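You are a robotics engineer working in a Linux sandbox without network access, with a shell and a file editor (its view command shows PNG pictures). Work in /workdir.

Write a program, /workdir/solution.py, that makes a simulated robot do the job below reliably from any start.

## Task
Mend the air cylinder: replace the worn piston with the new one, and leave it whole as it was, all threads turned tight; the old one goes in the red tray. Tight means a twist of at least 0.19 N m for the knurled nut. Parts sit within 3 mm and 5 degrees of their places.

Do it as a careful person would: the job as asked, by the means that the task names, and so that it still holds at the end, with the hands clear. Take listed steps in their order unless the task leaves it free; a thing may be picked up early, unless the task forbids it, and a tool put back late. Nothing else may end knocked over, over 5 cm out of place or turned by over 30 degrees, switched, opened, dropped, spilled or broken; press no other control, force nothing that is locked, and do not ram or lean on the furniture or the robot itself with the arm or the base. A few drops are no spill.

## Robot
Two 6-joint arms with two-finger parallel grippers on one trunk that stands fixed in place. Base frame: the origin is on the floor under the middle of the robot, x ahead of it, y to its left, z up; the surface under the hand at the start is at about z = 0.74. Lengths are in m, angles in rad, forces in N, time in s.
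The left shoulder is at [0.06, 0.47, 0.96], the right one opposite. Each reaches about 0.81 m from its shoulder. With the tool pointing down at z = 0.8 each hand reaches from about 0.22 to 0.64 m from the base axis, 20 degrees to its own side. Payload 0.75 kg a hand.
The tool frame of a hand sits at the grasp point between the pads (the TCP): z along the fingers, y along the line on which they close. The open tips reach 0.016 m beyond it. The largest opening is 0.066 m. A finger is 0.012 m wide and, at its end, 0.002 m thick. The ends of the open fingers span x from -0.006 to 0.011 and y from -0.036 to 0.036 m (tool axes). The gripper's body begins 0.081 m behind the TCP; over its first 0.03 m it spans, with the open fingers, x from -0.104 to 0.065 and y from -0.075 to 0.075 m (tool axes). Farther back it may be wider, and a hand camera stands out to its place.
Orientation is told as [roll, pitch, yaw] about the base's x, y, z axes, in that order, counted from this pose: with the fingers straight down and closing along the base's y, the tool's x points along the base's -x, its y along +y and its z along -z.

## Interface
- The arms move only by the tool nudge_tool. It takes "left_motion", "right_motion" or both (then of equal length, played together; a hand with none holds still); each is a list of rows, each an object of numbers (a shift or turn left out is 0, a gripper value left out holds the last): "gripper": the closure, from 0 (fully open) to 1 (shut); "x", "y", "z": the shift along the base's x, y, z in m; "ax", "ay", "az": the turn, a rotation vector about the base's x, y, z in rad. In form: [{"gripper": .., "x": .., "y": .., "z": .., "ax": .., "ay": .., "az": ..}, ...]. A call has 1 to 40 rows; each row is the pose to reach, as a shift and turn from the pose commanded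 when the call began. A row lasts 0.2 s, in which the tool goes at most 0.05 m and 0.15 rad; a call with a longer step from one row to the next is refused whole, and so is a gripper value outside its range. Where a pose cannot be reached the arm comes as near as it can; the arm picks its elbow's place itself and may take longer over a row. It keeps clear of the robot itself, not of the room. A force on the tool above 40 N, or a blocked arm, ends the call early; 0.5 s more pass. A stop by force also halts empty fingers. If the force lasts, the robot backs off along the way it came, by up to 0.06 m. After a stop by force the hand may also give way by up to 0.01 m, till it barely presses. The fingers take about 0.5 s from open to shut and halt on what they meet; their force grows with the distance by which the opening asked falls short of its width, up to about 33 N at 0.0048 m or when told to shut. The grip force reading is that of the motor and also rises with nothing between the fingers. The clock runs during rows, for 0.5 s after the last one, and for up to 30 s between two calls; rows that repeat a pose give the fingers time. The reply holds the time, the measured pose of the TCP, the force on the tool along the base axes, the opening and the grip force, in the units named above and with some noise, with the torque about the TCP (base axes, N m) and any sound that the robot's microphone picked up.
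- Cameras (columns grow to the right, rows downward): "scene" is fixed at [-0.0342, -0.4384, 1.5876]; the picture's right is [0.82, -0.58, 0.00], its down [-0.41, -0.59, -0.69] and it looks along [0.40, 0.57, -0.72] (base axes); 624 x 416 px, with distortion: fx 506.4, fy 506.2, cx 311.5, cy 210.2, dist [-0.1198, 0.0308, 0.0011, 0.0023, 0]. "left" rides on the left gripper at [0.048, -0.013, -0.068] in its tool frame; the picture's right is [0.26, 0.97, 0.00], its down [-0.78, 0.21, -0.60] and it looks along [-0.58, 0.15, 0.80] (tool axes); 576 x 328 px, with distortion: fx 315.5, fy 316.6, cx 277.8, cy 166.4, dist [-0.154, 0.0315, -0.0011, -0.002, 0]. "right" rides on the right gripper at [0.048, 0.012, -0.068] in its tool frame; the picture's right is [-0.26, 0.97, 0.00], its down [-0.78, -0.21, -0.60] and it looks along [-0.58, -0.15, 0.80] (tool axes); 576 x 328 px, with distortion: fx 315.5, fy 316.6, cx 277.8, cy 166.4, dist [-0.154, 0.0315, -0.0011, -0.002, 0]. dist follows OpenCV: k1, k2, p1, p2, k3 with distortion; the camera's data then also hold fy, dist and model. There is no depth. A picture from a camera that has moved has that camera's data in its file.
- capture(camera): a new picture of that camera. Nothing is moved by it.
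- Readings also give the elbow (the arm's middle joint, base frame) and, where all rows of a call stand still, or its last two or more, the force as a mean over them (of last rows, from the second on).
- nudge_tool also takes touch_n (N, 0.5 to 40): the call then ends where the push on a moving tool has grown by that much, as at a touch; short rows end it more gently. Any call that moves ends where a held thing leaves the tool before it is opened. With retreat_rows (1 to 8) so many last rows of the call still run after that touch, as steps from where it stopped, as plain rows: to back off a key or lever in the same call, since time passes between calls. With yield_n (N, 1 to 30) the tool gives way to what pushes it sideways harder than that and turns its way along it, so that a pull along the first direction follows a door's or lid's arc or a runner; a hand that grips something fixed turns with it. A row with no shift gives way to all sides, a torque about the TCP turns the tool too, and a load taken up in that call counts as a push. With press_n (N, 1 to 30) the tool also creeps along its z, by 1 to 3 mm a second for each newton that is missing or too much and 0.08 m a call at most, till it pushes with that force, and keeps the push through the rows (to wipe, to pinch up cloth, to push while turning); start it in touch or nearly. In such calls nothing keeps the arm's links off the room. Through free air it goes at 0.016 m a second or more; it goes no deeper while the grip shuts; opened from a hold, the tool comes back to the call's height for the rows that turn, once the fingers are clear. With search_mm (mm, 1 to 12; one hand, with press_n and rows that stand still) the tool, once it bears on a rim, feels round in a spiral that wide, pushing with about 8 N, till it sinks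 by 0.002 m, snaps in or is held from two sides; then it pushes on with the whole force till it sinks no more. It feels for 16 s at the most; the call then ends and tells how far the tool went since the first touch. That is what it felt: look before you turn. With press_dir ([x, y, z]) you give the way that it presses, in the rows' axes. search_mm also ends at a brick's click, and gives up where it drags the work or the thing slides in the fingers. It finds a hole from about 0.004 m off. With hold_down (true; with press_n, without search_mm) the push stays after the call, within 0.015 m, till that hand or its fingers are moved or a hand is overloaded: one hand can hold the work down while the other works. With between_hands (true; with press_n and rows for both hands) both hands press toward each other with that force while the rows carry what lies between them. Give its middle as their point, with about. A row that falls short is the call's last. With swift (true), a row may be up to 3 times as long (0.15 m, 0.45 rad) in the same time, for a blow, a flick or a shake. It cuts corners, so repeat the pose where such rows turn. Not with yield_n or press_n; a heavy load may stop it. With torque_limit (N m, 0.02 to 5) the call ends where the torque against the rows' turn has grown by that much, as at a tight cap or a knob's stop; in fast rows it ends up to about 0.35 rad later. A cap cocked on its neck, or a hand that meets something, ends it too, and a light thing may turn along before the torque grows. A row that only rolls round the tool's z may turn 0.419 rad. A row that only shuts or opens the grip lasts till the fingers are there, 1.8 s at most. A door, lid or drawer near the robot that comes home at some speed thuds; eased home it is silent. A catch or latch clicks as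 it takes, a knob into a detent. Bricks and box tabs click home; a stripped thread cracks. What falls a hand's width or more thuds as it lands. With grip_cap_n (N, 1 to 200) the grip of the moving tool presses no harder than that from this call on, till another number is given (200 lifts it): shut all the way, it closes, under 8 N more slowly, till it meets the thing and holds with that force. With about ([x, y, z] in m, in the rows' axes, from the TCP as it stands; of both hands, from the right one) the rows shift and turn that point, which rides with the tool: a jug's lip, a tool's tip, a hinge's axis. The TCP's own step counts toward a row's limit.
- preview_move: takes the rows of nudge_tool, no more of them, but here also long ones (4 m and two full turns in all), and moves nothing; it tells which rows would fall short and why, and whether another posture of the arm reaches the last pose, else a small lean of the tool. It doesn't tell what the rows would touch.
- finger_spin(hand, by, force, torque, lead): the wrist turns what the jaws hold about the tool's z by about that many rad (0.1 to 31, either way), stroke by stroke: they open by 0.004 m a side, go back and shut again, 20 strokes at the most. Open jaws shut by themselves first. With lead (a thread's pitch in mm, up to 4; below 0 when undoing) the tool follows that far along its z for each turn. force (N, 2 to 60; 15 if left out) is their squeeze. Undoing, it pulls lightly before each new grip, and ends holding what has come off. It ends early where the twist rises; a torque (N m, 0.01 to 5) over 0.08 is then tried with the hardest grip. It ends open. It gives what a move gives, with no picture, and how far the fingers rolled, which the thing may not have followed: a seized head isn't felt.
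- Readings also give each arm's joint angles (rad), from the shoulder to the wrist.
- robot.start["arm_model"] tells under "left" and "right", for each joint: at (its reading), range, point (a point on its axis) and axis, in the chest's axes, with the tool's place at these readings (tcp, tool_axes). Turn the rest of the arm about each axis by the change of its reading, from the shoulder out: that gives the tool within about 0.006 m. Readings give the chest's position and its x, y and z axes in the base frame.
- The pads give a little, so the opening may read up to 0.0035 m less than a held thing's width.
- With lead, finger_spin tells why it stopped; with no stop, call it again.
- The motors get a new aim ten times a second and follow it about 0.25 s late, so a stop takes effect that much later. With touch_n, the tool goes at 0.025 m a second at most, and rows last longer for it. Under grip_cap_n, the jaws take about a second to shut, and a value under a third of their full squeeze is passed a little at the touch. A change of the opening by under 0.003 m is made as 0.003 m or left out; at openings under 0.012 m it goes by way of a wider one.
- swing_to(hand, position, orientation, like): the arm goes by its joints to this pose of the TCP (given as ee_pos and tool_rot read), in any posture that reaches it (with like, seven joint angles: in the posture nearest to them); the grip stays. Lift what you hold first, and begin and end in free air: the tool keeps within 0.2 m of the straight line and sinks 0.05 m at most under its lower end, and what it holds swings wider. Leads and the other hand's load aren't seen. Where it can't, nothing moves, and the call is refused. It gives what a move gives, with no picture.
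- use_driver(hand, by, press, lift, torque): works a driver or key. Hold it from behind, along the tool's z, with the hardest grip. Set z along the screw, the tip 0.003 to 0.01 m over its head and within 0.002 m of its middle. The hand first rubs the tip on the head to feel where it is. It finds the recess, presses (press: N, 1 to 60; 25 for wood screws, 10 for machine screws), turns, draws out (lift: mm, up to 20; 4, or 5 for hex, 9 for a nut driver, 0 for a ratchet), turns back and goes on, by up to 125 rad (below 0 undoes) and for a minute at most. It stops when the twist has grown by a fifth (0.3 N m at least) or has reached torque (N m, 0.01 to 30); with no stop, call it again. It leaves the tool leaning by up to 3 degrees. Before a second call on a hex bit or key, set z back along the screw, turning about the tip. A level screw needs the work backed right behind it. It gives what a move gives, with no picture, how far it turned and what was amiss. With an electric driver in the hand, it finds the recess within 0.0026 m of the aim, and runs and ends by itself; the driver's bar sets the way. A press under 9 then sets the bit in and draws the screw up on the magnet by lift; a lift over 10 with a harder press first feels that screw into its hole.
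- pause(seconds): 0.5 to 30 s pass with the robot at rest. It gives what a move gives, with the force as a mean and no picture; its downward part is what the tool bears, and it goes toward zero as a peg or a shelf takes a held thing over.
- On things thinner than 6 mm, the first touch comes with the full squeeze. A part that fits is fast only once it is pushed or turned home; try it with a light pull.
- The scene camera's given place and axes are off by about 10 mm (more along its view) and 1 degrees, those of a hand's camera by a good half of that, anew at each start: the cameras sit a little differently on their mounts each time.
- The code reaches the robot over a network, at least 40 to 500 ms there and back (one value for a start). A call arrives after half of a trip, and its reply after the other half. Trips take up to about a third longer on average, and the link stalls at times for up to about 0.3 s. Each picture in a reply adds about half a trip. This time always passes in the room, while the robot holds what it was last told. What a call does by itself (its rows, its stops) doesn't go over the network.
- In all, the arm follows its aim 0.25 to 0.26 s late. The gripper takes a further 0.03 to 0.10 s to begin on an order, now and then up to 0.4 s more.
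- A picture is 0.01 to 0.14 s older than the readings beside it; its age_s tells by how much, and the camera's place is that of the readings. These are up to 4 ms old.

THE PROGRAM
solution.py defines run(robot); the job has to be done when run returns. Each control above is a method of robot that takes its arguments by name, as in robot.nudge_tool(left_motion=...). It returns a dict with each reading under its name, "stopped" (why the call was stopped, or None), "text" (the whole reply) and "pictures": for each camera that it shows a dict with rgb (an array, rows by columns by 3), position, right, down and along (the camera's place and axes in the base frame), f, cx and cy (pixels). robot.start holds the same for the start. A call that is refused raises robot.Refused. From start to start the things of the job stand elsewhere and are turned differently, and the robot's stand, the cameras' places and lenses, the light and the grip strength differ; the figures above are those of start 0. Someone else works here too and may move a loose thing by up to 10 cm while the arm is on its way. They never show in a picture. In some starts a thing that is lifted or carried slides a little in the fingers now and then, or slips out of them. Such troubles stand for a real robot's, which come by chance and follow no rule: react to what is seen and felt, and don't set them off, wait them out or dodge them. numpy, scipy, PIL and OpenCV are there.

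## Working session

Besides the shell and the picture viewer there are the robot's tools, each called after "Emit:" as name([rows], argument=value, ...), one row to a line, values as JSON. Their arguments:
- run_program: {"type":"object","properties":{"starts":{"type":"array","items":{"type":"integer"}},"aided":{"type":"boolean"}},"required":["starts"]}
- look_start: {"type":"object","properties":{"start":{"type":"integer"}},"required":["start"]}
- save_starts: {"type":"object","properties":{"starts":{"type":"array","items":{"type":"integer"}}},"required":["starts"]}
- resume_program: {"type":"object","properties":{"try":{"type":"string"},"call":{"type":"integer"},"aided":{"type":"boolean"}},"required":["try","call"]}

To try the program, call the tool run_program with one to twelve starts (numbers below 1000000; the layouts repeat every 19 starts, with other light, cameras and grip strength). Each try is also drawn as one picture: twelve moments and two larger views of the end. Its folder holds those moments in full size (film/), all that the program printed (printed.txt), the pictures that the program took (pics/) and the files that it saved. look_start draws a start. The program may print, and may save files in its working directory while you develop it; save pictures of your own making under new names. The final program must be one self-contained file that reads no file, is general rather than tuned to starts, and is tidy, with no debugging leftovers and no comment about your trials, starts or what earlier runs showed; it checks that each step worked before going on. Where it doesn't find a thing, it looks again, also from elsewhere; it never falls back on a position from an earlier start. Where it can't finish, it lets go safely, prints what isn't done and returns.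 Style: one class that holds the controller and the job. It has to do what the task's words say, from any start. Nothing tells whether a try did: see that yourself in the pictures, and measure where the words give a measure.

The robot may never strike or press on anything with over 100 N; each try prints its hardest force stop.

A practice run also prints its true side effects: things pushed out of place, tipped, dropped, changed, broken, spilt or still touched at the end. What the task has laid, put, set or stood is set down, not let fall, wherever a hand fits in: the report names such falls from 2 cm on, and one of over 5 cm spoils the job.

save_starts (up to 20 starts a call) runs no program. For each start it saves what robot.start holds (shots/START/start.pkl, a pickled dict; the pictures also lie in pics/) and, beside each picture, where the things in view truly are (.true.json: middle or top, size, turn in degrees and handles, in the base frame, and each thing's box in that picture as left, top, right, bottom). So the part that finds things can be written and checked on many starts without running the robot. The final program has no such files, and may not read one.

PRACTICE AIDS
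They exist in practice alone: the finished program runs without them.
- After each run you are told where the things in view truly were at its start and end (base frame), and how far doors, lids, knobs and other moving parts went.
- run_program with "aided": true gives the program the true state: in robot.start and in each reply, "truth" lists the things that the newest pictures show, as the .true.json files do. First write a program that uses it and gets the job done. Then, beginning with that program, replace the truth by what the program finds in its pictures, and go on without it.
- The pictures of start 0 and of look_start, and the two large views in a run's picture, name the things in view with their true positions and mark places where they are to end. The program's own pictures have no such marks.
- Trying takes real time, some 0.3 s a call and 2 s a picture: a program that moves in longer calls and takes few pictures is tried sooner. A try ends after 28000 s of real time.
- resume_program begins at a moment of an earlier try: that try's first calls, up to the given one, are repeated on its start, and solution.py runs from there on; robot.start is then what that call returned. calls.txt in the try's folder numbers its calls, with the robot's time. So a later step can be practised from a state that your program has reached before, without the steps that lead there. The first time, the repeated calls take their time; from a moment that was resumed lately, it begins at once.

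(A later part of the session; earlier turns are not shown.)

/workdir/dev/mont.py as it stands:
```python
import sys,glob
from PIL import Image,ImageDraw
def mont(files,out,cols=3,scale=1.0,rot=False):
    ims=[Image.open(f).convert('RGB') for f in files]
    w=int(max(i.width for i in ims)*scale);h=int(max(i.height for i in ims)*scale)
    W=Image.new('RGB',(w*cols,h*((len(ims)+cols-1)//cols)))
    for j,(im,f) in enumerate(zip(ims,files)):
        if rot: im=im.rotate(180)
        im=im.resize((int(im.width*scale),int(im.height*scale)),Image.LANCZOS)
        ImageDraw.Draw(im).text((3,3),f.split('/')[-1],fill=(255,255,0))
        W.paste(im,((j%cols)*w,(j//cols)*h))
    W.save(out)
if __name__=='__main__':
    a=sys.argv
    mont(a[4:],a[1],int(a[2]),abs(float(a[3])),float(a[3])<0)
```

```bash
cd /workdir && sed -n 1555,1800p solution.py
```

```text
    def grip_loose(self, hand, part, lean):
        grasp = self.grasp_pose(hand, part, lean)
        room = gaps(apply(grasp, part.hand), [(self.cylinder_shapes(), self.cylinder)]).min()
        if not self.on_axis(part) and (room < 0 or not self.can_reach(hand, grasp)):
            raise RuntimeError("there is no room to grip the %s" % part.name)
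        above = self.reachable(hand, raised(grasp, 0.03))
        if angle_between(above, self.true_pose(hand)) > 0.6 or is_toppled(part):
            self.travel(hand, above)
        self.move(hand, above, grasp, speed=0.06, opening=part.span, learn=True)
        if norm((self.true_pose(hand) - grasp)[:3, 3]) > 0.009:
            raise RuntimeError("something keeps the hand from the %s" % part.name)
        self.set_opening(hand, 0.0)

    def pick(self, hand, part, lean):
        """Grip a located part and lift it free."""
        arm, fitted = self.arms[hand], self.on_axis(part)
        if fitted and part.name == "nut":
            self.unscrew(hand, part)
        else:
            self.grip_loose(hand, part, lean)
        if not self.holds(hand, part):
            raise RuntimeError("the fingers missed the %s" % part.name)
        pose = self.true_pose(hand)
        grip = inverse(pose) @ part.pose
        arm.part, arm.load, arm.grip = part, part.weight, shifted(grip, (0, -apply(grip, part.contact * UP)[1], 0))
        nearer = max(self.moment(hand, pose, arm.load) - arm.strength - 0.02, 0) / 2
        if nearer and not fitted:
            self.move(hand, shifted(pose, -nearer * heading(self.outward(hand, pose[:3, 3]))), speed=0.03)
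        if fitted and part.name == "nut":
            self.move(hand, *self.side_way(hand, yaw_of(pose) - self.outward(hand, part.pose[:3, 3])), speed=0.06)
        else:
            lift = 0.03 if is_upright(part.pose) else 0.02 + part.contact
            self.rise(hand, max(part.draw - self.height_on_seat(part), lift), 0.04)
            if self.true_pose(hand)[2, 3] < pose[2, 3] + 0.008:
                self.move(hand, pose, speed=0.04)
                self.release(hand)
                raise RuntimeError("the %s does not come free" % part.name)
        for other in self.arms.values():
            other.setbacks = 0
        self.measure_grip(hand)

    def measure_grip(self, hand):
        """See how the held part now lies in the fingers; returns the picture."""
        arm, view = self.arms[hand], self.look(hand)
        part, back = arm.part, inverse(self.mount(hand))
        contact = apply(arm.grip, part.contact * UP)
        spread = spread_about(inverse(arm.grip) @ frame(contact), [0.003, 0.0008, 0.003, 0.02, part.swing, 0.02])

        def edges_at(pose):
            return visible_edges(view, part.shapes, pose)

        def pivoted(steps, grips):
            return [back @ turned_about(grip, contact, (0, step * part.swing, 0)) for grip in grips for step in steps]

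        fits = [fit_edges(view, edges_at, guess, spread, (6, 4, 3, 2, 2))
                for guess in pivoted((0, -1, 1, -2, 2, -3, 3), [arm.grip])]
        if max(fit.score for fit in fits) < 0.75:
            swung = pivoted(np.arange(-0.9, 0.91, part.swing) / part.swing,
                            [raised(arm.grip, slide) for slide in (-0.004, 0, 0.004, 0.008)])
            slid = pivoted(range(-2, 3), [arm.grip @ frame(-slide * UP) for slide in
                                          np.arange(0.008, part.outline[:, 2].max() - part.tips, 0.003)])
            fits += [fit_edges(view, edges_at, guess, spread)
                     for guesses in (swung, slid) for guess in slide_edges(view, edges_at, guesses, 24, 6)]
        believed = back @ arm.grip
        fit = max(fits, key=lambda fit: merit(fit) * (1 - 0.012 * angle_between(fit.pose, believed) / part.swing))
        if fit.score > 0.45:
            arm.grip = inverse(back) @ fit.pose
            part.pose = self.true_pose(hand) @ arm.grip
        return view

    def release(self, hand):
        """Hand the part's weight over, open the fingers and draw them off."""
        arm = self.arms[hand]
        part, arm.load = arm.part, 0.0
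        if part.weight:
            self.move(hand, self.true_pose(hand))
        arm.part, part.dropped = None, False
        self.set_opening(hand, part.span)
        self.rise(hand, 0.05)

    def set_down(self, hand, place, yaw, leeway=0.007):
        """Lower the held part onto a place and release it; a place where that fails is not used again."""
        def hovering(height):
            return self.reachable(hand, raised(self.placing(hand, place, yaw), height), place[:3, 3] + height * UP)

        part = self.arms[hand].part
        try:
            self.travel(hand, hovering(0.035))
            self.measure_grip(hand)
            for _ in range(2):
                self.move(hand, hovering(-0.002), speed=0.03)
                if heights_of(part).min() < place[2, 3] + part.foot + leeway:
                    return self.release(hand)
            raise RuntimeError("something is in the way of the %s" % part.name)
        finally:
            if self.arms[hand].part and apart(part.pose, place) < 0.03:
                self.bench &= np.linalg.norm((GRID - place[:3, 3])[..., :2], axis=-1) > 0.01

    def put_aside(self, hand, near):
        """Rest the held part on a free place near a pose, with room for the next grip, which may have to right it."""
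        self.watch()
        arm, best = self.arms[hand], (np.inf, None, None)
        things = self.obstacles(arm.part)
        for place, swing in product(self.free_places(arm.part, near), SWINGS):
            yaw = self.outward(hand, place[:3, 3]) + swing
            cost = apart(place, near) + 0.02 * abs(swing) + self.exposure(arm.part, place)
            if cost < best[0]:
                poses = [self.placing(hand, place, yaw)]
                rest = poses[0] @ arm.grip
                if not is_upright(rest):
                    poses.append(tool_pose(place[:3, 3] + TIP * UP, bearing(-rest[:3, 2]), arm.part.leans[1]))
                elif arm.part is not self.head:
                    lean = self.lean_at(hand, arm.part, place, False)
                    poses.append(tool_pose(apply(place, (arm.part.tips + TIP) * UP), yaw, lean))
                excess = max(max(self.stretch(hand, pose) for pose in poses) - STRETCH, 0)
                clearance = gaps(apply(rest, arm.part.outline), things).min()
                cost += 5 * excess + np.interp(clearance, (0, 0.008, 0.02), (0.5, 0.03, 0))
                if excess < 0.03 and cost < best[0]:
                    cost += 20 * sum(crowding(arm.part, pose, things) for pose in poses)
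                    leant = (self.reachable(hand, pose, place[:3, 3]) for pose in poses)
                    if cost < best[0] and self.can_reach(hand, *leant):
                        best = (cost, place, yaw)
        if best[1] is None:
            raise RuntimeError("there is no free place for the %s" % arm.part.name)
        self.set_down(hand, *best[1:])

    def let_go(self, hand):
        """Lower the held part onto whatever is under it, and release it."""
        part = self.arms[hand].part
        with suppress(RuntimeError):
            for _ in range(int((heights_of(part).min() - TABLE) / 0.008) + 2):
                goal = raised(self.true_pose(hand), -0.008)
                self.move(hand, goal, speed=0.04)
                if self.true_pose(hand)[2, 3] > goal[2, 3] + 0.006:
                    break
        if self.arms[hand].part:
            self.release(hand)
        part.dropped = True

    def back_out(self, hand):
        """Lift the held part clear of where it is, and see how it lies in the fingers."""
        part = self.arms[hand].part
        over = self.cylinder[2, 3] + part.seat[2, 3] + part.draw - part.pose[2, 3]
        self.rise(hand, max(over, 0.01) if apart(part.pose, self.cylinder) < 0.09 else 0.02, 0.04)
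        self.measure_grip(hand)

    def recover(self):
        """After a mishap, stand whatever the hands still hold on the bench and draw them off."""
        for hand, arm in self.arms.items():
            for _ in range(2):
                with suppress(RuntimeError):
                    if arm.part:
                        self.back_out(hand)
                        self.put_aside(hand, arm.part.pose)
            with suppress(RuntimeError):
                if arm.part:
                    self.let_go(hand)
                elif not arm.parked:
                    arm.setbacks += 1
                    self.anchor(hand)
                    self.set_opening(hand, max(self.opening(hand) + 0.008, STROKE_OPENING))
                    self.rise(hand, 0.05)

    def persist(self, attempt, aim):
        """Repeat an attempt, recovering from mishaps, till it tells that it has succeeded."""
        for _ in range(TRIES):
            trouble = "it did not work to " + aim
            try:
                if attempt():
                    return
            except RuntimeError as mishap:
                trouble = mishap
                self.recover()
            if any(part.searches > 2 for part in self.parts):
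                break
        raise RuntimeError(trouble)

    def bring(self, part, plan, arrived, put_home=None):
        """Take a part to where it belongs, as often as it takes for it to be seen there."""
        def attempt():
            there = is_sound(part) and arrived()
            trip = self.locate(part, self.trip_to_look if there else plan)
            if is_sound(part) and arrived():
                return True
            if not there:
                self.pick(trip.hand, part, trip.lean)
                if trip.home and abs(slant(self.arms[trip.hand].grip) - trip.lean) < 0.3:
                    put_home(trip.hand, part)
                else:
                    self.put_aside(trip.hand, part.pose if trip.home else trip.place)
            return False

        self.persist(attempt, "move the " + part.name)

    def align(self, hand, height):
        """Hold the part upright this far above its seat, after a fresh look at both."""
        part = self.arms[hand].part
        self.sight_cylinder(self.measure_grip(hand))
        if tilt_of(self.carrying(hand, raised(self.cylinder @ part.seat, height)) @ self.arms[hand].grip) > 0.1:
            raise RuntimeError("the %s has tilted in the fingers" % part.name)
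        self.move(hand, self.carrying(hand, raised(self.cylinder @ part.seat, height)), speed=0.04)

    def pass_rim(self, hand, rim, depth, wiggle):
        """Lower the held part past a rim that it may catch on, this far above its seat; feel round if it does."""
        part = self.arms[hand].part
        target = raised(self.cylinder @ part.seat, rim - depth)
        for attempt in range(3):
            if attempt:
                self.move(hand, self.carrying(hand, raised(target, depth + 0.008)), speed=0.04)
                self.align(hand, rim + 0.004)
            self.move(hand, self.carrying(hand, target), speed=0.02)
            for size in (0.0, 0.5 * wiggle, wiggle):
                if size:
                    circle_round = [target @ frame(size * heading(angle), turn(12 * size * np.sin(1.5 * angle) * UP))
                                    for angle in np.linspace(0, 4 * np.pi, 25)]
                    self.follow(hand, [self.carrying(hand, pose) for pose in circle_round + [target]])
                if part.pose[2, 3] < target[2, 3] + depth - 0.0035:
                    return
        raise RuntimeError("the %s does not go in" % part.name)

    # ------------------------------------------------------------------------------ the nuts

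    def nut_height(self, nut):
        return float(np.clip(nut.pose[2, 3] - self.cylinder[2, 3], 0, THREAD))

    def side_way(self, hand, swing=0.0):
        """The tool's poses, turned by swing, with the held nut just over its stud and beside the cylinder."""
        over = raised(self.cylinder @ self.arms[hand].part.seat, STUD_TOP + 0.007)
        beside = shifted(over, (0, np.copysign(0.068, over[1, 3] - self.cylinder[1, 3]), 0.012))
        return [self.carrying(hand, pose, self.outward(hand, pose[:3, 3]) + swing) for pose in (over, beside)]

    def embracing(self, hand, nut):
        """The tool's pose with the fingers centred on a nut that sits on its stud, and the wrist wound as it is."""
        nut.pose = raised(self.cylinder @ nut.seat, self.nut_height(nut))
        lean = self.lean_at(hand, nut, nut.pose, True)
        pose = gripping(nut, tool_pose(UP, self.outward(hand, nut.pose[:3, 3]), lean)[:3, :3], aside=0.0)
        pose = raised(pose, max(0.005 + 0.008 * lean - self.nut_height(nut), 0))
        return pose @ frame(axes=turn((self.arms[hand].angles[5] - self.solve(hand, pose)[5]) * UP))

    def settle(self, hand, goal):
        """Go to a pose, and correct for what is missed."""
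        for _ in range(3):
            miss = self.true_pose(hand)[:3, 3] - goal[:3, 3]
            if norm(miss[:2]) < 0.002 and abs(miss[2]) < 0.0028:
                return
            self.move(hand, goal, speed=0.04)
```

```bash
cd /workdir && P=runs/048_start213/pics; ls $P | grep png | sort -n | tail -4; python3 dev/mont.py /tmp/a.png 2 1 $(ls $P | grep png | sort -n | tail -4 | sed "s#^#$P/#"); P=runs/048_start220/pics; python3 dev/mont.py /tmp/b.png 3 0.9 $(ls $P | grep png | sort -n | tail -12 | sed "s#^#$P/#"); sed -n 1800,2011p solution.py
```

```text
951_left.png
962_left.png
977_left.png
992_right.png
            self.move(hand, goal, speed=0.04)

    def stroke(self, hand, nut, start, end, push=0.0, **options):
        """Wind the wrist back to start above a nut, clear of the piston rod, then grip and roll to end."""
        above = self.reachable(hand, raised(self.embracing(hand, nut), 0.017))
        self.move(hand, above, speed=0.08, opening=STROKE_OPENING)
        if not self.roll(hand, start):
            raise RuntimeError("the %s wrist was held up" % hand)
        self.settle(hand, self.embracing(hand, nut))
        self.roll(hand, end, opening=0.0, rise=0.6 * LEAD * (start - end) - push, **options)
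        if not self.holds(hand, nut):
            raise RuntimeError("the fingers came off a nut")
        nut.pose = raised(nut.pose, LEAD * (start - self.arms[hand].angles[5]))

    def unscrew(self, hand, nut):
        """Turn a nut till a light pull lifts it; it ends gripped."""
        for _ in range(12):
            self.stroke(hand, nut, SWEEP, -SWEEP)
            if self.nut_height(nut) > THREAD - 0.0003:
                before = self.true_pose(hand)
                self.rise(hand, 0.015, 0.04)
                lifted = self.true_pose(hand)[2, 3] - before[2, 3]
                if lifted > 0.0065 and self.reading[hand + "_ft_force"][2] > -10:
                    nut.pose = raised(self.cylinder @ nut.seat, THREAD + lifted)
                    return
                self.move(hand, before, speed=0.04)
        raise RuntimeError("a nut does not come off")

    def run_on(self, hand, nut):
        """Set the held nut on its stud and, unless that is left to the other arm, run it down to near the head."""
        arm, seat = self.arms[hand], self.cylinder @ nut.seat
        self.travel(hand, self.side_way(hand)[1])
        self.sight_cylinder(self.measure_grip(hand))
        self.move(hand, self.side_way(hand)[0], speed=0.06)
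        self.align(hand, STUD_TOP + 0.006)
        self.pass_rim(hand, STUD_TOP, STUD_TOP - THREAD + 0.001, 0.002)
        arm.part, nut.pose = None, raised(seat, THREAD)
        steep = self.lean_at(hand, nut, seat, True) < 0.25 or self.trip_to_look(nut).hand == hand
        for count in range(8):
            half = min((self.nut_height(nut) - 0.0005) / LEAD / 2, SWEEP)
            if half > 0.3 and steep:
                self.stroke(hand, nut, -half, half, push=0.004 * (count == 0), torque_limit=0.2)
                if not count:               # till it has caught the thread, a nut may climb as it turns
                    self.settle(hand, self.embracing(hand, nut))
        self.rise(hand, 0.05, opening=STROKE_OPENING)

    def twist(self, hand):
        """The twist that the wrist exerts, from its motor and from how far it lags behind its command."""
        arm = self.arms[hand]
        return ((arm.command[5] - arm.sag[5] - arm.angles[5]) * STIFFNESS[5] + self.reading[hand + "_ft_torque"][2]) / 2

    def tighten(self, nut, twist):
        """Turn a nut till it resists with this twist, or the grip slips at a high one; notes how far it gave."""
        self.fit(nut, self.run_on)
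        hand = self.trip_to_look(nut).hand
        arm, nut.gave = self.arms[hand], 0.0
        for _ in range(8):
            self.stroke(hand, nut, -1.0, -1.0)
            felt = [0.0]
            while arm.command[5] < 1.0:
                step = 0.08 if felt[-1] > 0.08 or nut.gave < 0.2 else 0.2
                self.roll(hand, arm.command[5] + step)
                nut.gave += step
                felt.append(self.twist(hand))
                if felt[-1] >= twist or (max(felt) > ENOUGH and np.argmax(felt) < len(felt) - 4):
                    self.roll(hand, arm.angles[5])
                    self.rise(hand, 0.05, opening=STROKE_OPENING)
                    return True
        raise RuntimeError("a nut does not get tight")

    # ------------------------------------------------------------------------------ the job

    def survey(self):
        for hand in HANDS:
            self.anchor(hand)
            for _ in range(3):
                if self.calibrate_camera(hand):
                    break
                self.roll(hand, self.arms[hand].angles[5] + 0.4, opening=FULL_OPENING)
            self.park(hand)
        self.find_cylinder()
        sides = []
        for hand, side in zip(HANDS, (0.22, -0.2)):
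            self.travel(hand, self.view_pose(hand, np.r_[self.cylinder[:2, 3] + (-0.02, side), TABLE], 0.28))
            sides.append(self.look(hand))
            self.note_bench(sides[-1])
            self.park(hand)
        for view in self.overview() + [self.start_view()]:
            spread = [0.02, 0.02, 0.012, 0.015, 0.015, 0.03]
            fit = fit_standing(view, self.cylinder_shapes(), [self.cylinder], 30, spread)
            if fit.score > 0.55 and fit.count > 200:
                self.corrections[view.camera] = self.cylinder @ inverse(fit.place)
                view.pose = self.corrections[view.camera] @ view.pose
                self.note_bench(view)
        views = self.overview()
        self.find_tray(views + sides)
        for view in chain(sides, views, self.sweep(self.cylinder[:3, 3], 0.2)):
            self.new.pose = self.scan(view, self.new, stances=1)
            if self.new.pose is not None:
                break
        else:
            raise RuntimeError("the new piston is not to be found")
        self.reserve_places()

    def reserve_places(self):
        """Think through the ways of head and pistons, so that no nut is put where one of them has to stand."""
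        poses = [part.pose for part in self.parts]
        for part, plan in ((self.head, self.trip_aside), (self.worn, self.trip_home),
                           (self.new, self.trip_home), (self.head, self.trip_home)):
            with suppress(RuntimeError):
                trip = plan(part)
                self.reserved.append((part.shapes, trip.place))
                part.pose = trip.place if plan == self.trip_aside else self.home(part)
        for part, pose in zip(self.parts, poses):
            part.pose = pose

    def take_off(self, part):
        self.bring(part, self.trip_aside, lambda: on_bench(part))

    def remove_nuts(self):
        left = list(self.nuts)
        while left:
            left.sort(key=lambda nut: self.arms[self.trip_to_look(nut).hand].parked)
            self.take_off(left.pop(0))

    def remove_head(self):
        self.take_off(self.head)
        self.reserved = []

    def in_tray(self):
        if not on_bench(self.worn):
            return False
        self.find_tray(self.overview())
        return (np.abs(apply(inverse(self.tray), self.worn.pose[:3, 3])[:2]) < TRAY_SIZE[:2] / 2 - 0.03).all()

    def lay_in_tray(self, hand, part):
        for _ in range(4):
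            tray = self.tray
            self.travel(hand, self.carrying(hand, raised(tray, TRAY_SIZE[2] + 0.03)))
            self.find_tray([self.measure_grip(hand)] + self.overview())
            if apart(tray, self.tray) < 0.012:
                break
        if tilt_of(self.carrying(hand, self.tray) @ self.arms[hand].grip) > 0.2:
            raise RuntimeError("the tray is out of the %s arm's reach" % hand)
        self.set_down(hand, self.home(part), self.outward(hand, self.tray[:3, 3]), 0.012)

    def remove_piston(self):
        self.bring(self.worn, self.trip_home, self.in_tray, self.lay_in_tray)

    def lower_piston(self, hand, part):
        seat, rim = self.cylinder @ part.seat, MOUTH_TOP - BORE_FLOOR
        self.travel(hand, self.carrying(hand, raised(seat, part.draw)))
        self.align(hand, rim + 0.014)
        self.align(hand, rim + 0.006)
        self.pass_rim(hand, rim, 0.012, 0.005)
        self.pass_rim(hand, 0.008, 0.011, 0.003)
        self.release(hand)

    def lower_head(self, hand, part):
        self.travel(hand, self.carrying(hand, raised(self.cylinder, part.draw + 0.005)))
        self.align(hand, ROD_TOP - part.foot + 0.006)
        self.pass_rim(hand, ROD_TOP - part.foot, 0.012, 0.004)
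        self.align(hand, STUD_TOP - part.foot + 0.006)
        self.pass_rim(hand, STUD_TOP - part.foot, 0.01, 0.004)
        self.pass_rim(hand, 0.007, 0.01, 0.002)
        self.release(hand)

    def fit(self, part, place):
        self.bring(part, self.trip_home, lambda: self.height_on_seat(part) < 0.003, place)

    def fit_piston(self):
        self.fit(self.new, self.lower_piston)

    def fit_head(self):
        self.fit(self.head, self.lower_head)
        self.head.seated = True

    def fit_nuts(self):
        for nut in self.nuts:
            self.fit(nut, self.run_on)

    def tighten_nuts(self):
        """Crosswise: all snug, then round after round till none gives any more."""
        for count, twist in enumerate((SNUG, TIGHT, TIGHT, TIGHT, TIGHT)):
            for nut in self.nuts:
                self.persist(lambda: self.tighten(nut, twist), "tighten a nut")
            if count > 1 and max(nut.gave for nut in self.nuts) < 0.9:
                return

    def steps(self):
        return [("finding the parts", self.survey), ("taking off the nuts", self.remove_nuts),
                ("lifting off the head", self.remove_head), ("putting the worn piston in the tray", self.remove_piston),
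                ("fitting the new piston", self.fit_piston), ("fitting the head", self.fit_head),
                ("running on the nuts", self.fit_nuts), ("tightening the nuts", self.tighten_nuts)]

    def run(self):
        steps = self.steps()
        try:
            while steps:
                steps[0][1]()
                steps.pop(0)
            print("The cylinder is mended.")
        except RuntimeError as trouble:
            print("Stopped because %s. Not done: %s." % (trouble, ", ".join(name for name, _ in steps)))
            self.recover()
        for hand in HANDS:
            with suppress(RuntimeError):
                self.park(hand)


def run(robot):
    CylinderRepair(robot).run()
```

View /tmp/a.png

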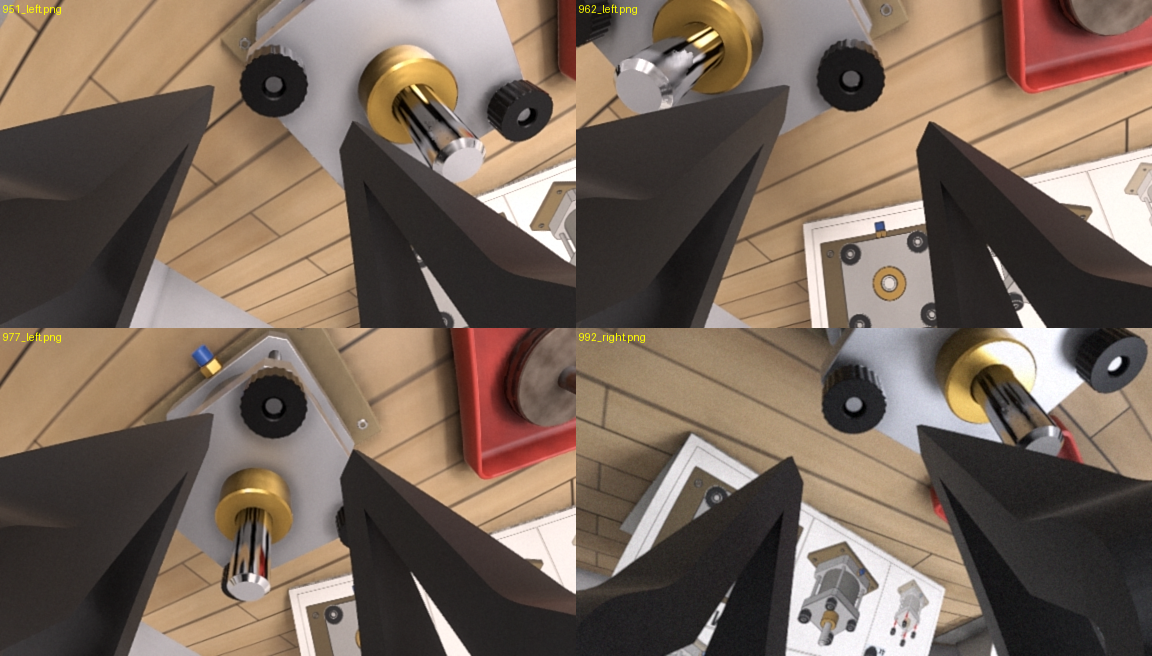

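View /tmp/b.png

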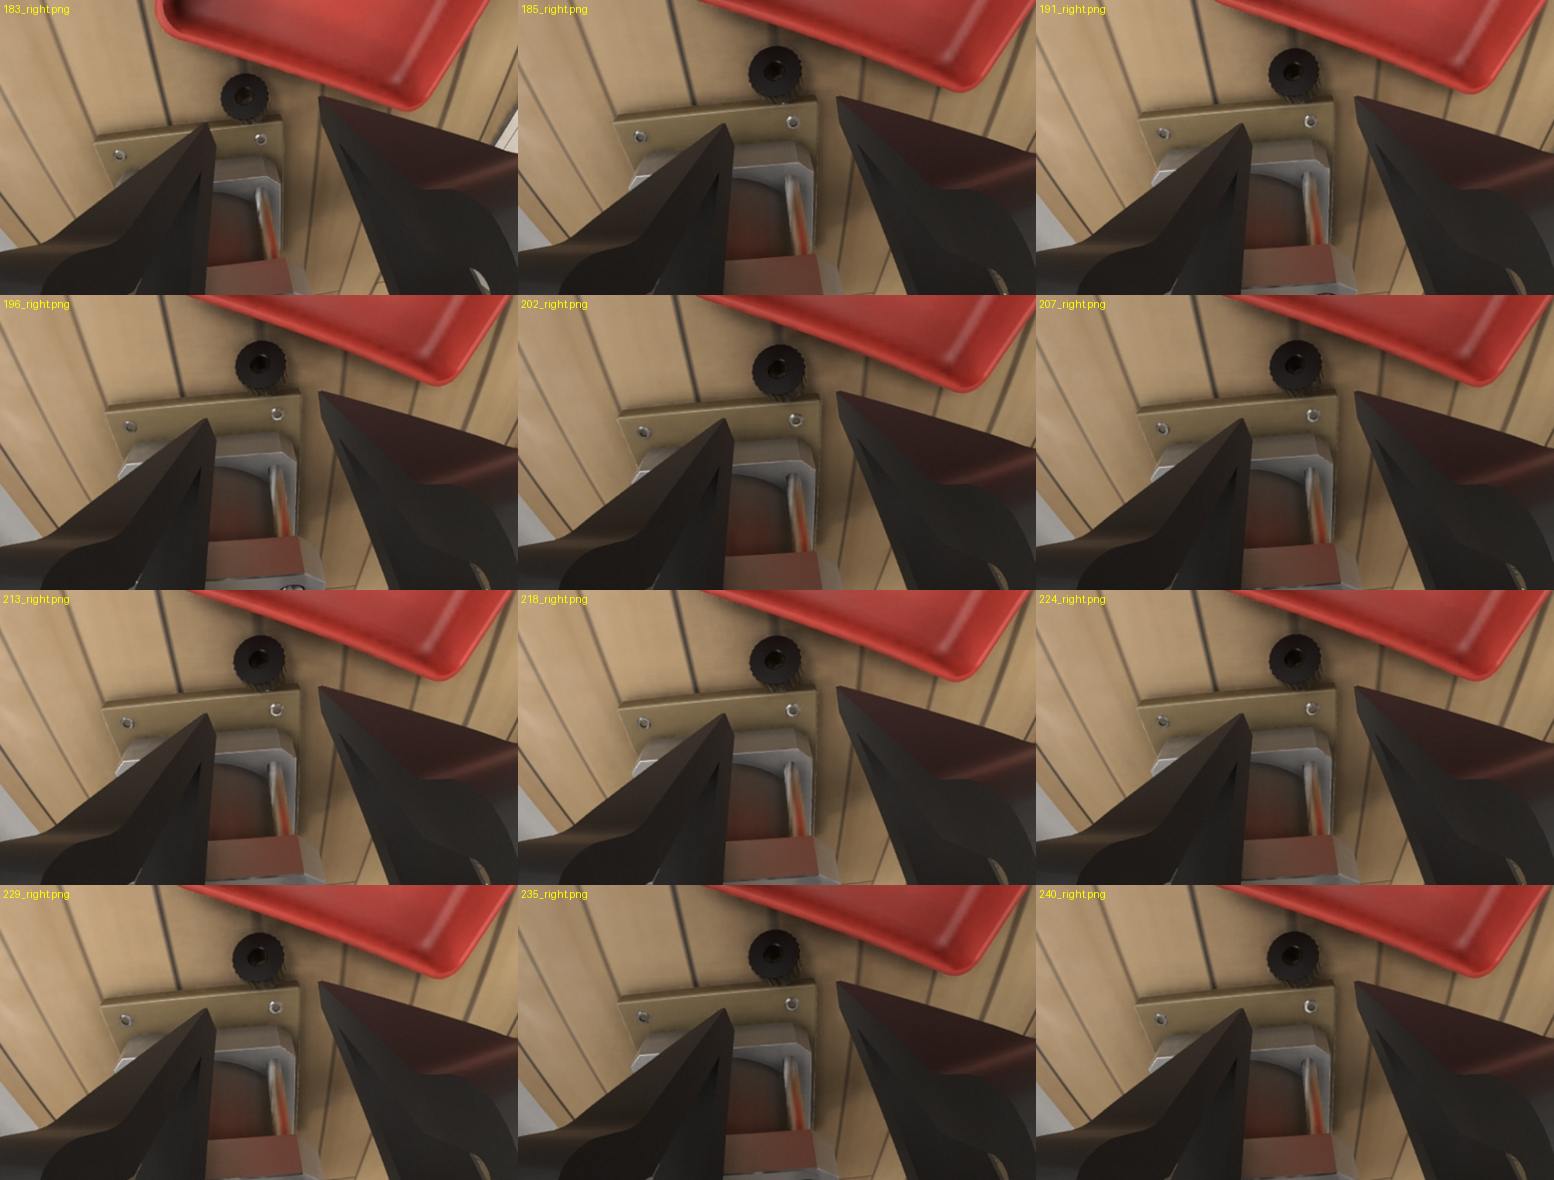

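```bash
cd /workdir && sed -n 1290,1470p solution.py
```

```text
            score = spottiness(view, points, self.unhidden(view, nut, points[0, 2]))
            score -= 0.5 * np.linalg.norm(points - middle_of(nut), axis=1)
            for point in wrong:
                score[np.linalg.norm((points - point)[:, :2], axis=1) < 0.015] = 0
            if score.max() > best[0]:
                peak = (score > score.max() - 0.1) & (np.linalg.norm(points - points[score.argmax()], axis=1) < 0.015)
                best = (score.max(), frame(points[peak].mean(0)))
        return best[1]

    def scan(self, view, part, wrong=(), stances=3):
        """The pose of a part that is somewhere in a view, on the bench or on the cylinder, or None."""
        if part.name == "nut":
            return self.spot_nut(view, part, wrong)
        for stance in part.stances[:stances]:
            middle, radius = (self.cylinder, 0.42) if stance is part.stances[0] else (part.pose, 0.2)
            levels = [scan_places(view, TABLE, middle[:3, 3], radius)]
            if part.dropped:
                steps = (-0.033, 0, 0.033)
                levels.append(apply(self.cylinder, list(product(steps, steps, [part.ledge + part.foot]))))
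            for points in filter(len, levels):
                fit = self.fit_resting(view, part, points, stance, 22, wrong)
                if fit.score > 0.62 and merit(fit) > part.least:
                    return fit.place
        return None

    def fit_near(self, view, part):
        """The pose of a part near its last known place, on the cylinder or on the bench, or None."""
        heights, fits = [TABLE], []
        if apart(part.pose, self.cylinder) < 0.09:
            for height in part.stops:
                fits.append(fit_standing(view, part.shapes[part.sunk:], [raised(self.cylinder @ part.seat, height)], 0,
                                         [0.0007, 0.0007, 0.003, 0.015, 0.015, 0.02], self.covers(part)))
                fits[-1].score += 0.08
            heights.append(self.cylinder[2, 3] + part.ledge + part.foot)
        if max([fit.score for fit in fits], default=0) < 0.8:
            options = [self.fit_resting(view, part, [np.r_[middle_of(part)[:2], height]], stance, 50)
                       for height, stance in product(heights, part.stances)]
            if part.dropped and max(option.score for option in options) < 0.65:
                options += [self.fit_resting(view, part, [np.r_[middle_of(part)[:2], TABLE]], stance, 50)
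                            for stance in part.props]
            if tilt_of(part.pose) > 0.08 and part.name != "nut":
                options.append(fit_standing(view, part.shapes, [part.pose], 50, [0.005] * 3 + [0.05] * 3,
                                            self.covers(part), self.plausibility(view, part, TABLE)))
                options[-1].score -= 0.05
            fit = max(options, key=merit)
            if is_upright(fit.place):       # a nut on its top looks much like an upright one, but not the reverse
                fit = max(options, key=lambda fit: merit(fit) * (1.42 if fit.place[2, 2] < -0.9 else 1))
            fits.append(fit if merit(fit) > part.least else no_fit(None))
        fit = max(fits, key=lambda fit: fit.score * (fit.count > 25))
        enough = 0.44 if part.props and part.searches else 0.56 if part.dropped else 0.6
        return fit.place if fit.score > enough and fit.count > 25 else None

    def look_pose(self, hand, part, lean):
        """A pose clear of all else from which the hand's camera sees all of a part: as a rule, short of the grip."""
        grasp, things = self.grasp_pose(hand, part, lean), self.obstacles(part)
        if is_upright(part.pose) and abs(slant(inverse(grasp) @ part.pose) - lean) < 0.25:
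            pose = shifted(grasp, 0.05 * UP - part.contact * (0.2 + np.sin(tilt_of(grasp))) * heading(yaw_of(grasp)))
        else:
            pose = grasp @ frame((0, 0, -0.045))
        pose = self.reachable(hand, pose)
        if (part.dropped and is_toppled(part)) or not self.can_reach(hand, pose):
            pose = self.reachable(hand, self.view_pose(hand, apply(part.pose, part.outline.mean(0)), 0.15))
        while gaps(apply(pose, part.hand), things).min() < 0.003:
            pose = self.reachable(hand, raised(pose, 0.01))
        return pose

    def locate(self, part, plan):
        """Bring a hand above a part and fix the part's pose; returns the plan made for it there."""
        part.seated, known, wrong = False, part.pose, []
        views = chain(self.sweep(part.pose[:3, 3], 0.12), self.sweep(self.cylinder[:3, 3], 0.24))
        try:
            for _ in range(12):
                trip = plan(part) if is_sound(part) else self.trip_to_look(part)
                self.make_way(trip.hand)
                self.cross(trip.hand, self.look_pose(trip.hand, part, min(trip.lean, MAX_LEAN)), part.span + 0.004)
                view = self.look(trip.hand)
                if apart(part.pose, self.cylinder) < 0.09:
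                    self.sight_cylinder(view)
                pose = self.fit_near(view, part)
                if pose is not None:
                    known = pose
                    if agrees(part, pose):
                        part.searches = 0
                        return trip
                else:
                    wrong += [middle_of(part)] * (part.pose is not known)
                    part.pose = known
                    scans = (self.scan(other, part, wrong) for other in chain([view], views))
                    pose = next((found for found in scans if found is not None), None)
                    if pose is None:
                        break
                    part.dropped |= part.name == "nut"
                part.pose = pose
                part.dropped |= is_toppled(part)
        finally:
            part.pose = known
        part.searches += 1
        raise RuntimeError("the %s is not to be found" % part.name)

    def blanked(self, view):
        """The view without the worn piston, whose colour is much like the bench's."""
        corners = apply(inverse(view.pose) @ self.worn.pose, 1.08 * self.worn.shapes[0].corners)
        view.free[silhouette(view, [corners])] = 0
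        return view

    def watch(self):
        """Note from afar whether the tray or the new piston has been moved."""
        views = self.overview()
        if on_bench(self.new):
            places = [scan_places(view, TABLE, self.new.pose[:3, 3], 0.16) for view in views]
            fit = max([self.fit_resting(view, self.new, points, self.new.stances[0], 22)
                       for view, points in zip(views, places) if len(points)] + [no_fit(None)], key=merit)
            if fit.score > 0.7 and 0.008 < apart(fit.place, self.new.pose) < 0.13:
                self.new.pose = fit.place
        pose = fit_tray([self.blanked(view) for view in views], self.tray[:3, 3], self.tray)
        self.tray = self.tray if pose is None else pose

    def find_tray(self, views):
        """Fix the tray's pose from these views, or from more if they leave it in doubt."""
        middle = (self.cylinder if self.tray is None else self.tray)[:3, 3]
        for more in chain([[]], ([view] for view in self.sweep(middle, 0.2))):
            views = views + more
            pose = fit_tray([self.blanked(view) for view in views], middle, self.tray)
            if pose is not None:
                self.tray = pose
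                return
        raise RuntimeError("the red tray is not to be found")

    # ------------------------------------------------------------------------------ planning

    def obstacles(self, part):
        return self.covers(part) + [(TRAY, self.tray), (VALVES, self.cylinder)]

    def height_on_seat(self, part, pose=None):
        """How far above its seat a part is, or infinity if it is not on that seat's axis."""
        seat, pose = self.cylinder @ part.seat, part.pose if pose is None else pose
        if pose is None or apart(pose, seat) > 0.006 or pose[2, 3] < seat[2, 3] - 0.005 or not is_upright(pose):
            return np.inf
        return pose[2, 3] - seat[2, 3]

    def on_axis(self, part, pose=None):
        return self.height_on_seat(part, pose) < np.inf

    def home(self, part):
        """Where a part is to end."""
        return raised(self.tray, TRAY_FLOOR) if part is self.worn else self.cylinder @ part.seat

    def lean_at(self, hand, part, pose, lifting):
        """The least lean with which an arm takes a part from this pose, or only lowers it there."""
        lift, sway = 0.03, 0.0
        if self.on_axis(part, pose):
            pose, lift, sway, lifting = self.cylinder @ part.seat, part.draw, part.sway, True
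        point = pose[:3, 3] + (part.tips + TIP) * UP
        return max(self.least_lean(hand, point + lift * UP) + sway,
                   self.least_lean(hand, point, part.weight * lifting), 0.0)

    def trip(self, part, start, end):
        """The arm and the lean that serve best to take a part from one pose to another."""
        trips = []
        for hand, arm in self.arms.items():
            lean = max(self.lean_at(hand, part, start, True), self.lean_at(hand, part, end, False))
            past_rod = heading(self.outward(hand, self.cylinder[:3, 3])) @ self.cylinder[:3, :3] @ part.seat[:3, 3]
            cost = (lean * (1 + 30 * max(past_rod, 0)) + 0.1 * norm(start[:3, 3] - self.shoulder(hand))
                    + 0.5 * max(norm(end[:2, 3] - self.shoulder(hand)[:2]) - 0.56, 0)
                    + 0.015 * arm.parked + 0.05 * arm.setbacks)
            trips.append(Record(hand=hand, lean=lean, cost=cost, place=end, home=False))
        return min(trips, key=lambda trip: trip.cost)

    def trip_to_look(self, part):
        return self.trip(part, part.pose, part.pose)

    def trip_aside(self, part):
        """The trip to that free place which makes both it and the later trip home easiest."""
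        options = []
        for place in self.free_places(part, self.cylinder):
            there, onward = self.trip(part, part.pose, place), self.trip(part, place, self.home(part))
            there.cost += (onward.cost + 2 * max(onward.lean - MAX_LEAN, 0) + self.exposure(part, place)
                           + 0.3 * abs(apart(place, self.cylinder) - part.away))
            there.onward = onward.lean
            options.append(there)
        if not options:
```

```bash
cd /workdir && cat src/c_parts.py | sed -n 1,200p; cat dev/lib.py; cat /tmp/mk.py; ls dev
```

```text
# ---------------------------------------------------------------------------------- the parts
# The cylinder's and the head's frames lie in the head's top face, a nut's and a piston's in its foot.

HEAD_TOP = 0.098                              # above the bench
STUDS = [np.array([x, y, 0.0]) for x, y in ((-0.038, -0.038), (0.038, 0.038), (-0.038, 0.038), (0.038, -0.038))]
STUD_TOP = 0.014
THREAD = 0.0075                               # a nut's travel from the start of the thread to its seat
LEAD = 0.00125 / (2 * np.pi)                  # its travel for each radian
MOUTH_TOP = -0.016
BORE_FLOOR = -0.068
ROD_TOP = 0.057
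TRAY_SIZE = np.array([0.15, 0.14, 0.03])
TRAY_FLOOR = 0.004

BODY = [box((-0.056, -0.072, -HEAD_TOP), (0.056, 0.072, -0.088)), plate(0.05, 0.05, 0.008, -0.088, BORE_FLOOR),
        rod((0, 0), 0.045, BORE_FLOOR, MOUTH_TOP),
        *(rod(stud, 0.0036, BORE_FLOOR, 0.0, ends=(False, False)) for stud in STUDS)]
MOUTH = [ring((0, 0), 0.0422, MOUTH_TOP)]
COVER = [plate(0.05, 0.05, 0.0085, -0.016, 0.0), rod((0, 0), 0.018, 0.0, 0.0168)]
VALVES = [box((0.15, 0.35, -HEAD_TOP), (0.3, 0.9, -0.03))]       # fixed to the bench, beyond the work place
TRAY = [box(TRAY_SIZE * (-0.5, -0.5, 0) + inset, TRAY_SIZE * (0.5, 0.5, 1) - cut) for inset, cut in
        (((0, 0, 0), (0, 0, 0.026)), ((0.144, 0, 0), 0), ((0, 0.134, 0), 0), (0, (0.144, 0, 0)), (0, (0, 0.134, 0)))]


def nut_shapes(centre):
    return [rod(centre, 0.01225, 0.006, 0.017, dark=1), ring(centre, 0.0044, 0.017),
            rod(centre, 0.0076, 0.0, 0.006, ends=(True, False)), ring(centre, 0.0045, 0.0)]


# foot, contact, tips: heights of the underside, of the grip's middle and of the fingers' ends;
# width, span: the opening when held and when approached; leans: how far the hand can lean to set it down;
# swing: the step in which its pivoting in the fingers is searched; sway: lean kept in hand to right it;
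# draw: the lift that frees it from the cylinder; stops: heights above its seat where it may stay;
# sunk: how many of its shapes are out of sight on its seat; ledge: where on the cylinder it may land;
# yaws: the turns to search when it stands; stances: the tilts at which it can rest, each with its leeway;
# props: more of these, for when it has fallen against something;
# margin: the distance to keep from the bench's edge; away: that from the cylinder, when it is put aside;
# least: the merit that a fit of it needs to have, off its seat;
# patch: points of its body, whose colour, beside the bench's, is under light and within blue.
NUT = dict(shapes=nut_shapes((0, 0)), foot=0.0, contact=0.0115, tips=0.002, width=0.0238, span=0.034, weight=0.0,
           leans=(-0.62, 0.75), swing=0.15, sway=0.0, draw=0.012, stops=(0, 0.0025, 0.005, THREAD, 0.011),
           sunk=0, ledge=0.0, yaws=(0,), stances=((0, 0.012), (np.pi / 2, 0.012), (0.87, 0.08), (np.pi, 0.012)),
           props=((2.0, 0.15), (2.3, 0.15), (2.6, 0.15)), margin=0.11, away=0.0, least=2.8)
HEAD = dict(shapes=COVER + [ring((0, 0), 0.0084, 0.0172)] + [ring(stud, 0.0046, 0.0) for stud in STUDS],
            foot=-0.016, contact=0.011, tips=0.0025, width=0.0357, span=0.052, weight=5.0,
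            leans=(-0.6, 0.75), swing=0.07, sway=0.1, draw=0.09, stops=(0, 0.01, 0.02, 0.03),
            sunk=0, ledge=0.03, yaws=0.15 * np.array([0, -1, 1, -2, 2, -3, 3, -4, 4, -5, 5]),
            stances=((0, 0.012), (0, 0.15)), props=(),
            patch=circle((0, 0), 0.034, -0.004)[:, :3], margin=0.08, away=0.24, least=6.8, light=3.0, blue=(1.25, 3.0))
PISTON = dict(shapes=[rod((0, 0), 0.0395, 0.0015, 0.02), rod((0, 0), 0.008, 0.02, 0.1235)],
              foot=0.0, contact=0.098, tips=0.086, width=0.0155, span=0.044, weight=4.5,
              leans=(-1.1, 1.1), swing=0.05, sway=0.06, draw=0.1, stops=(0, 0.017, 0.034, 0.05),
              sunk=1, ledge=MOUTH_TOP, yaws=(0,), stances=((0, 0.012), (1.865, 0.03), (0.4, 0.15)), props=(),
              patch=circle((0, 0), 0.026, 0.012)[:, :3], margin=0.1, away=0.0, least=6.8, light=3.0, blue=(1.33, 3.0))
WORN_PISTON = dict(PISTON, light=1.0, blue=(1.07, 1.33))


def make_part(name, kind, seat):
    """A part of this kind, with its place in the cylinder's frame; its pose is yet to be found."""
    solids = [shape.corners for shape in kind["shapes"] if shape.planes is not None]
    outline = np.concatenate(solids + [[kind["foot"] * UP]])
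    return Record(name=name, seat=frame(seat), pose=None, seated=not kind["sunk"], dropped=False, searches=0, gave=0.0,
                  outline=outline, half=outline[:, 0].max(), hand=hand_points(kind["span"]), **kind)


def middle_of(part):
    """The point by which a part is gripped."""
    return apply(part.pose, part.contact * UP)


def agrees(part, pose):
    """Whether a pose is about the one that a part is believed to have."""
    return (part.pose is not None and norm(pose[:3, 3] - part.pose[:3, 3]) < 0.012
            and pose[:3, 2] @ part.pose[:3, 2] > 0.9)


def heights_of(part):
    return apply(part.pose, part.outline)[:, 2]


def on_bench(part):
    return heights_of(part).min() < TABLE + 0.008


def is_sound(part):
    """Whether a part stands upright, and did not get there by a fall."""
    return is_upright(part.pose) and not part.dropped


def is_toppled(part):
    """Whether a piston or the head lies, or leans on something."""
    return part.name != "nut" and part.pose[2, 2] < 0.985


def resting(part, point, axes):
    """The pose with these axes in which a part rests on a point."""
    return frame(point - np.r_[part.contact * axes[:2, 2], (part.outline @ axes[2]).min()], axes)


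def gripping(part, axes, aside=0.003):
    """The tool's pose with these axes round a part, as deep as the fingertips may go."""
    floor = part.pose[2, 3] + part.tips if is_upright(part.pose) else heights_of(part).min() + 0.0015
    middle = np.r_[middle_of(part)[:2], max(middle_of(part)[2], floor + 0.007)]
    pose = frame(middle, axes) @ frame((-aside, 0, part.contact - part.tips - TIP))
    excess = max(floor - apply(pose, part.hand[:4])[:, 2].min(), 0)
    return pose @ frame((0, 0, excess / axes[2, 2]))


def crowding(part, tool, things):
    """How much of the hand, opened for a part, comes within a centimetre of the bench or of these things."""
    points = apply(tool, part.hand)
    return norm((0.01 - np.r_[gaps(points, things), points[4:, 2] - TABLE]).clip(min=0))
import pickle,glob,sys,time
exec(''.join(open(f).read() for f in sorted(glob.glob('/workdir/src/*.py'))))
np.set_printoptions(precision=4,suppress=True,linewidth=220)
def mm(v): return np.round(np.asarray(v)*1e3,1)
def loadcap(run,n):
    f=glob.glob('/workdir/runs/%s/caps/%04d_*.pkl'%(run,n))[0]
    d=pickle.load(open(f,'rb')); im=cv2.imread(f[:-3]+'png')[...,::-1].astype(np.float32)
    v=Record(**d); v.image=np.ascontiguousarray(im); v.maps=None
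    v.free=np.unpackbits(d['free'])[:im.shape[0]*im.shape[1]].reshape(im.shape[:2]).copy()
    return v
def loadjob(run,k):
    s=CylinderRepair.__new__(CylinderRepair); s.__dict__.update(pickle.load(open('/workdir/runs/%s/%s.pkl'%(run,k if isinstance(k,str) else 's%d'%k),'rb')))
    refresh(s)
    return s
def overlay(view,items,name=None,sc=2):
    im=cv2.resize((255*(view.image.clip(0,255)/255.)**.75).astype(np.uint8),None,fx=sc,fy=sc,interpolation=cv2.INTER_CUBIC)
    for (shapes,pose),col in zip(items,((0,255,0),(255,0,255),(0,255,255),(255,255,0))*3):
        e=visible_edges(view,shapes,pose,[i for i in items if i[0] is not shapes])
        for p in project(view,apply(pose,e[:,:3])): cv2.circle(im,tuple(np.round((p+.5)*sc-.5).astype(int).tolist()),1,col,-1)
    if name: cv2.imwrite(name,im[...,::-1])
    return im
def grid(ims,cols,name):
    h=max(i.shape[0] for i in ims); w=max(i.shape[1] for i in ims)
    out=np.zeros((h*((len(ims)+cols-1)//cols),w*cols,3),np.uint8)
    for k,i in enumerate(ims): out[k//cols*h:k//cols*h+i.shape[0],k%cols*w:k%cols*w+i.shape[1]]=i
    cv2.imwrite(name,out[...,::-1])
def refresh(s):
    for p in s.parts:
        fresh=make_part(p.name,{'nut':NUT,'head':HEAD,'worn piston':WORN_PISTON}.get(p.name,PISTON),p.seat[:3,3])
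        vars(p).update({k:v for k,v in vars(fresh).items() if k not in('pose','seated','dropped','searches') or not hasattr(p,k)})
    s.reserved=[((HEAD if len(q)>2 else PISTON)['shapes'],p) for q,p in s.reserved]
    if s.bench.any(): s.inland=cv2.distanceTransform(cv2.fillConvexPoly(np.zeros(s.bench.shape,np.uint8),cv2.convexHull(cv2.findNonZero(cv2.morphologyEx(s.bench.astype(np.uint8),cv2.MORPH_OPEN,np.ones((9,9))))),1),cv2.DIST_L2,5)*CELL
    for a in s.arms.values(): a.setbacks=getattr(a,'setbacks',0)
    for a in s.arms.values(): a.limits[0,2]=STRAIGHT_ELBOW
exec(open('/workdir/dev/mock.py').read())
import pickle
for l in map(int,sys.argv[1:]):
    s,r=trial(l,0); print(*[m for m in s.msgs if m.startswith('!!')][:6],sep='\n')
    pickle.dump((s.track,s.cylinder,s.tray),open('/tmp/track%d.pkl'%l,'wb'))
an1.py
an10.py
an11.py
an12.py
an13.py
an2.py
an3.py
an4.py
an5.py
an6.py
an7.py
an8.py
an9.py
body.pkl
build.sh
crop.py
drop.py
e10.py
e11.py
e12.py
e13.py
e14.py
e2.py
e3.py
e4.py
e5.py
e6.py
e7.py
e8.py
e9.py
ed.py
full.py
gripcases.py
gt.py
hooks.py
hull.py
kin.py
lib.py
map.py
mock.py
mont.py
moved.py
part.py
solution_048.py
src_v0
src_v1
src_v10
src_v2
src_v3
src_v4
src_v5
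src_v6
src_v7
src_v8
src_v9
t1.py
t2.py
t3.py
t4.py
t5.py
t_fing.py
t_geo.py
t_geo2.py
t_geo3.py
t_nut.py
t_scan.py
tight.py
topple.py
vis.py
x25.py
x30.py
x31.py
x42.py
x43.py
```

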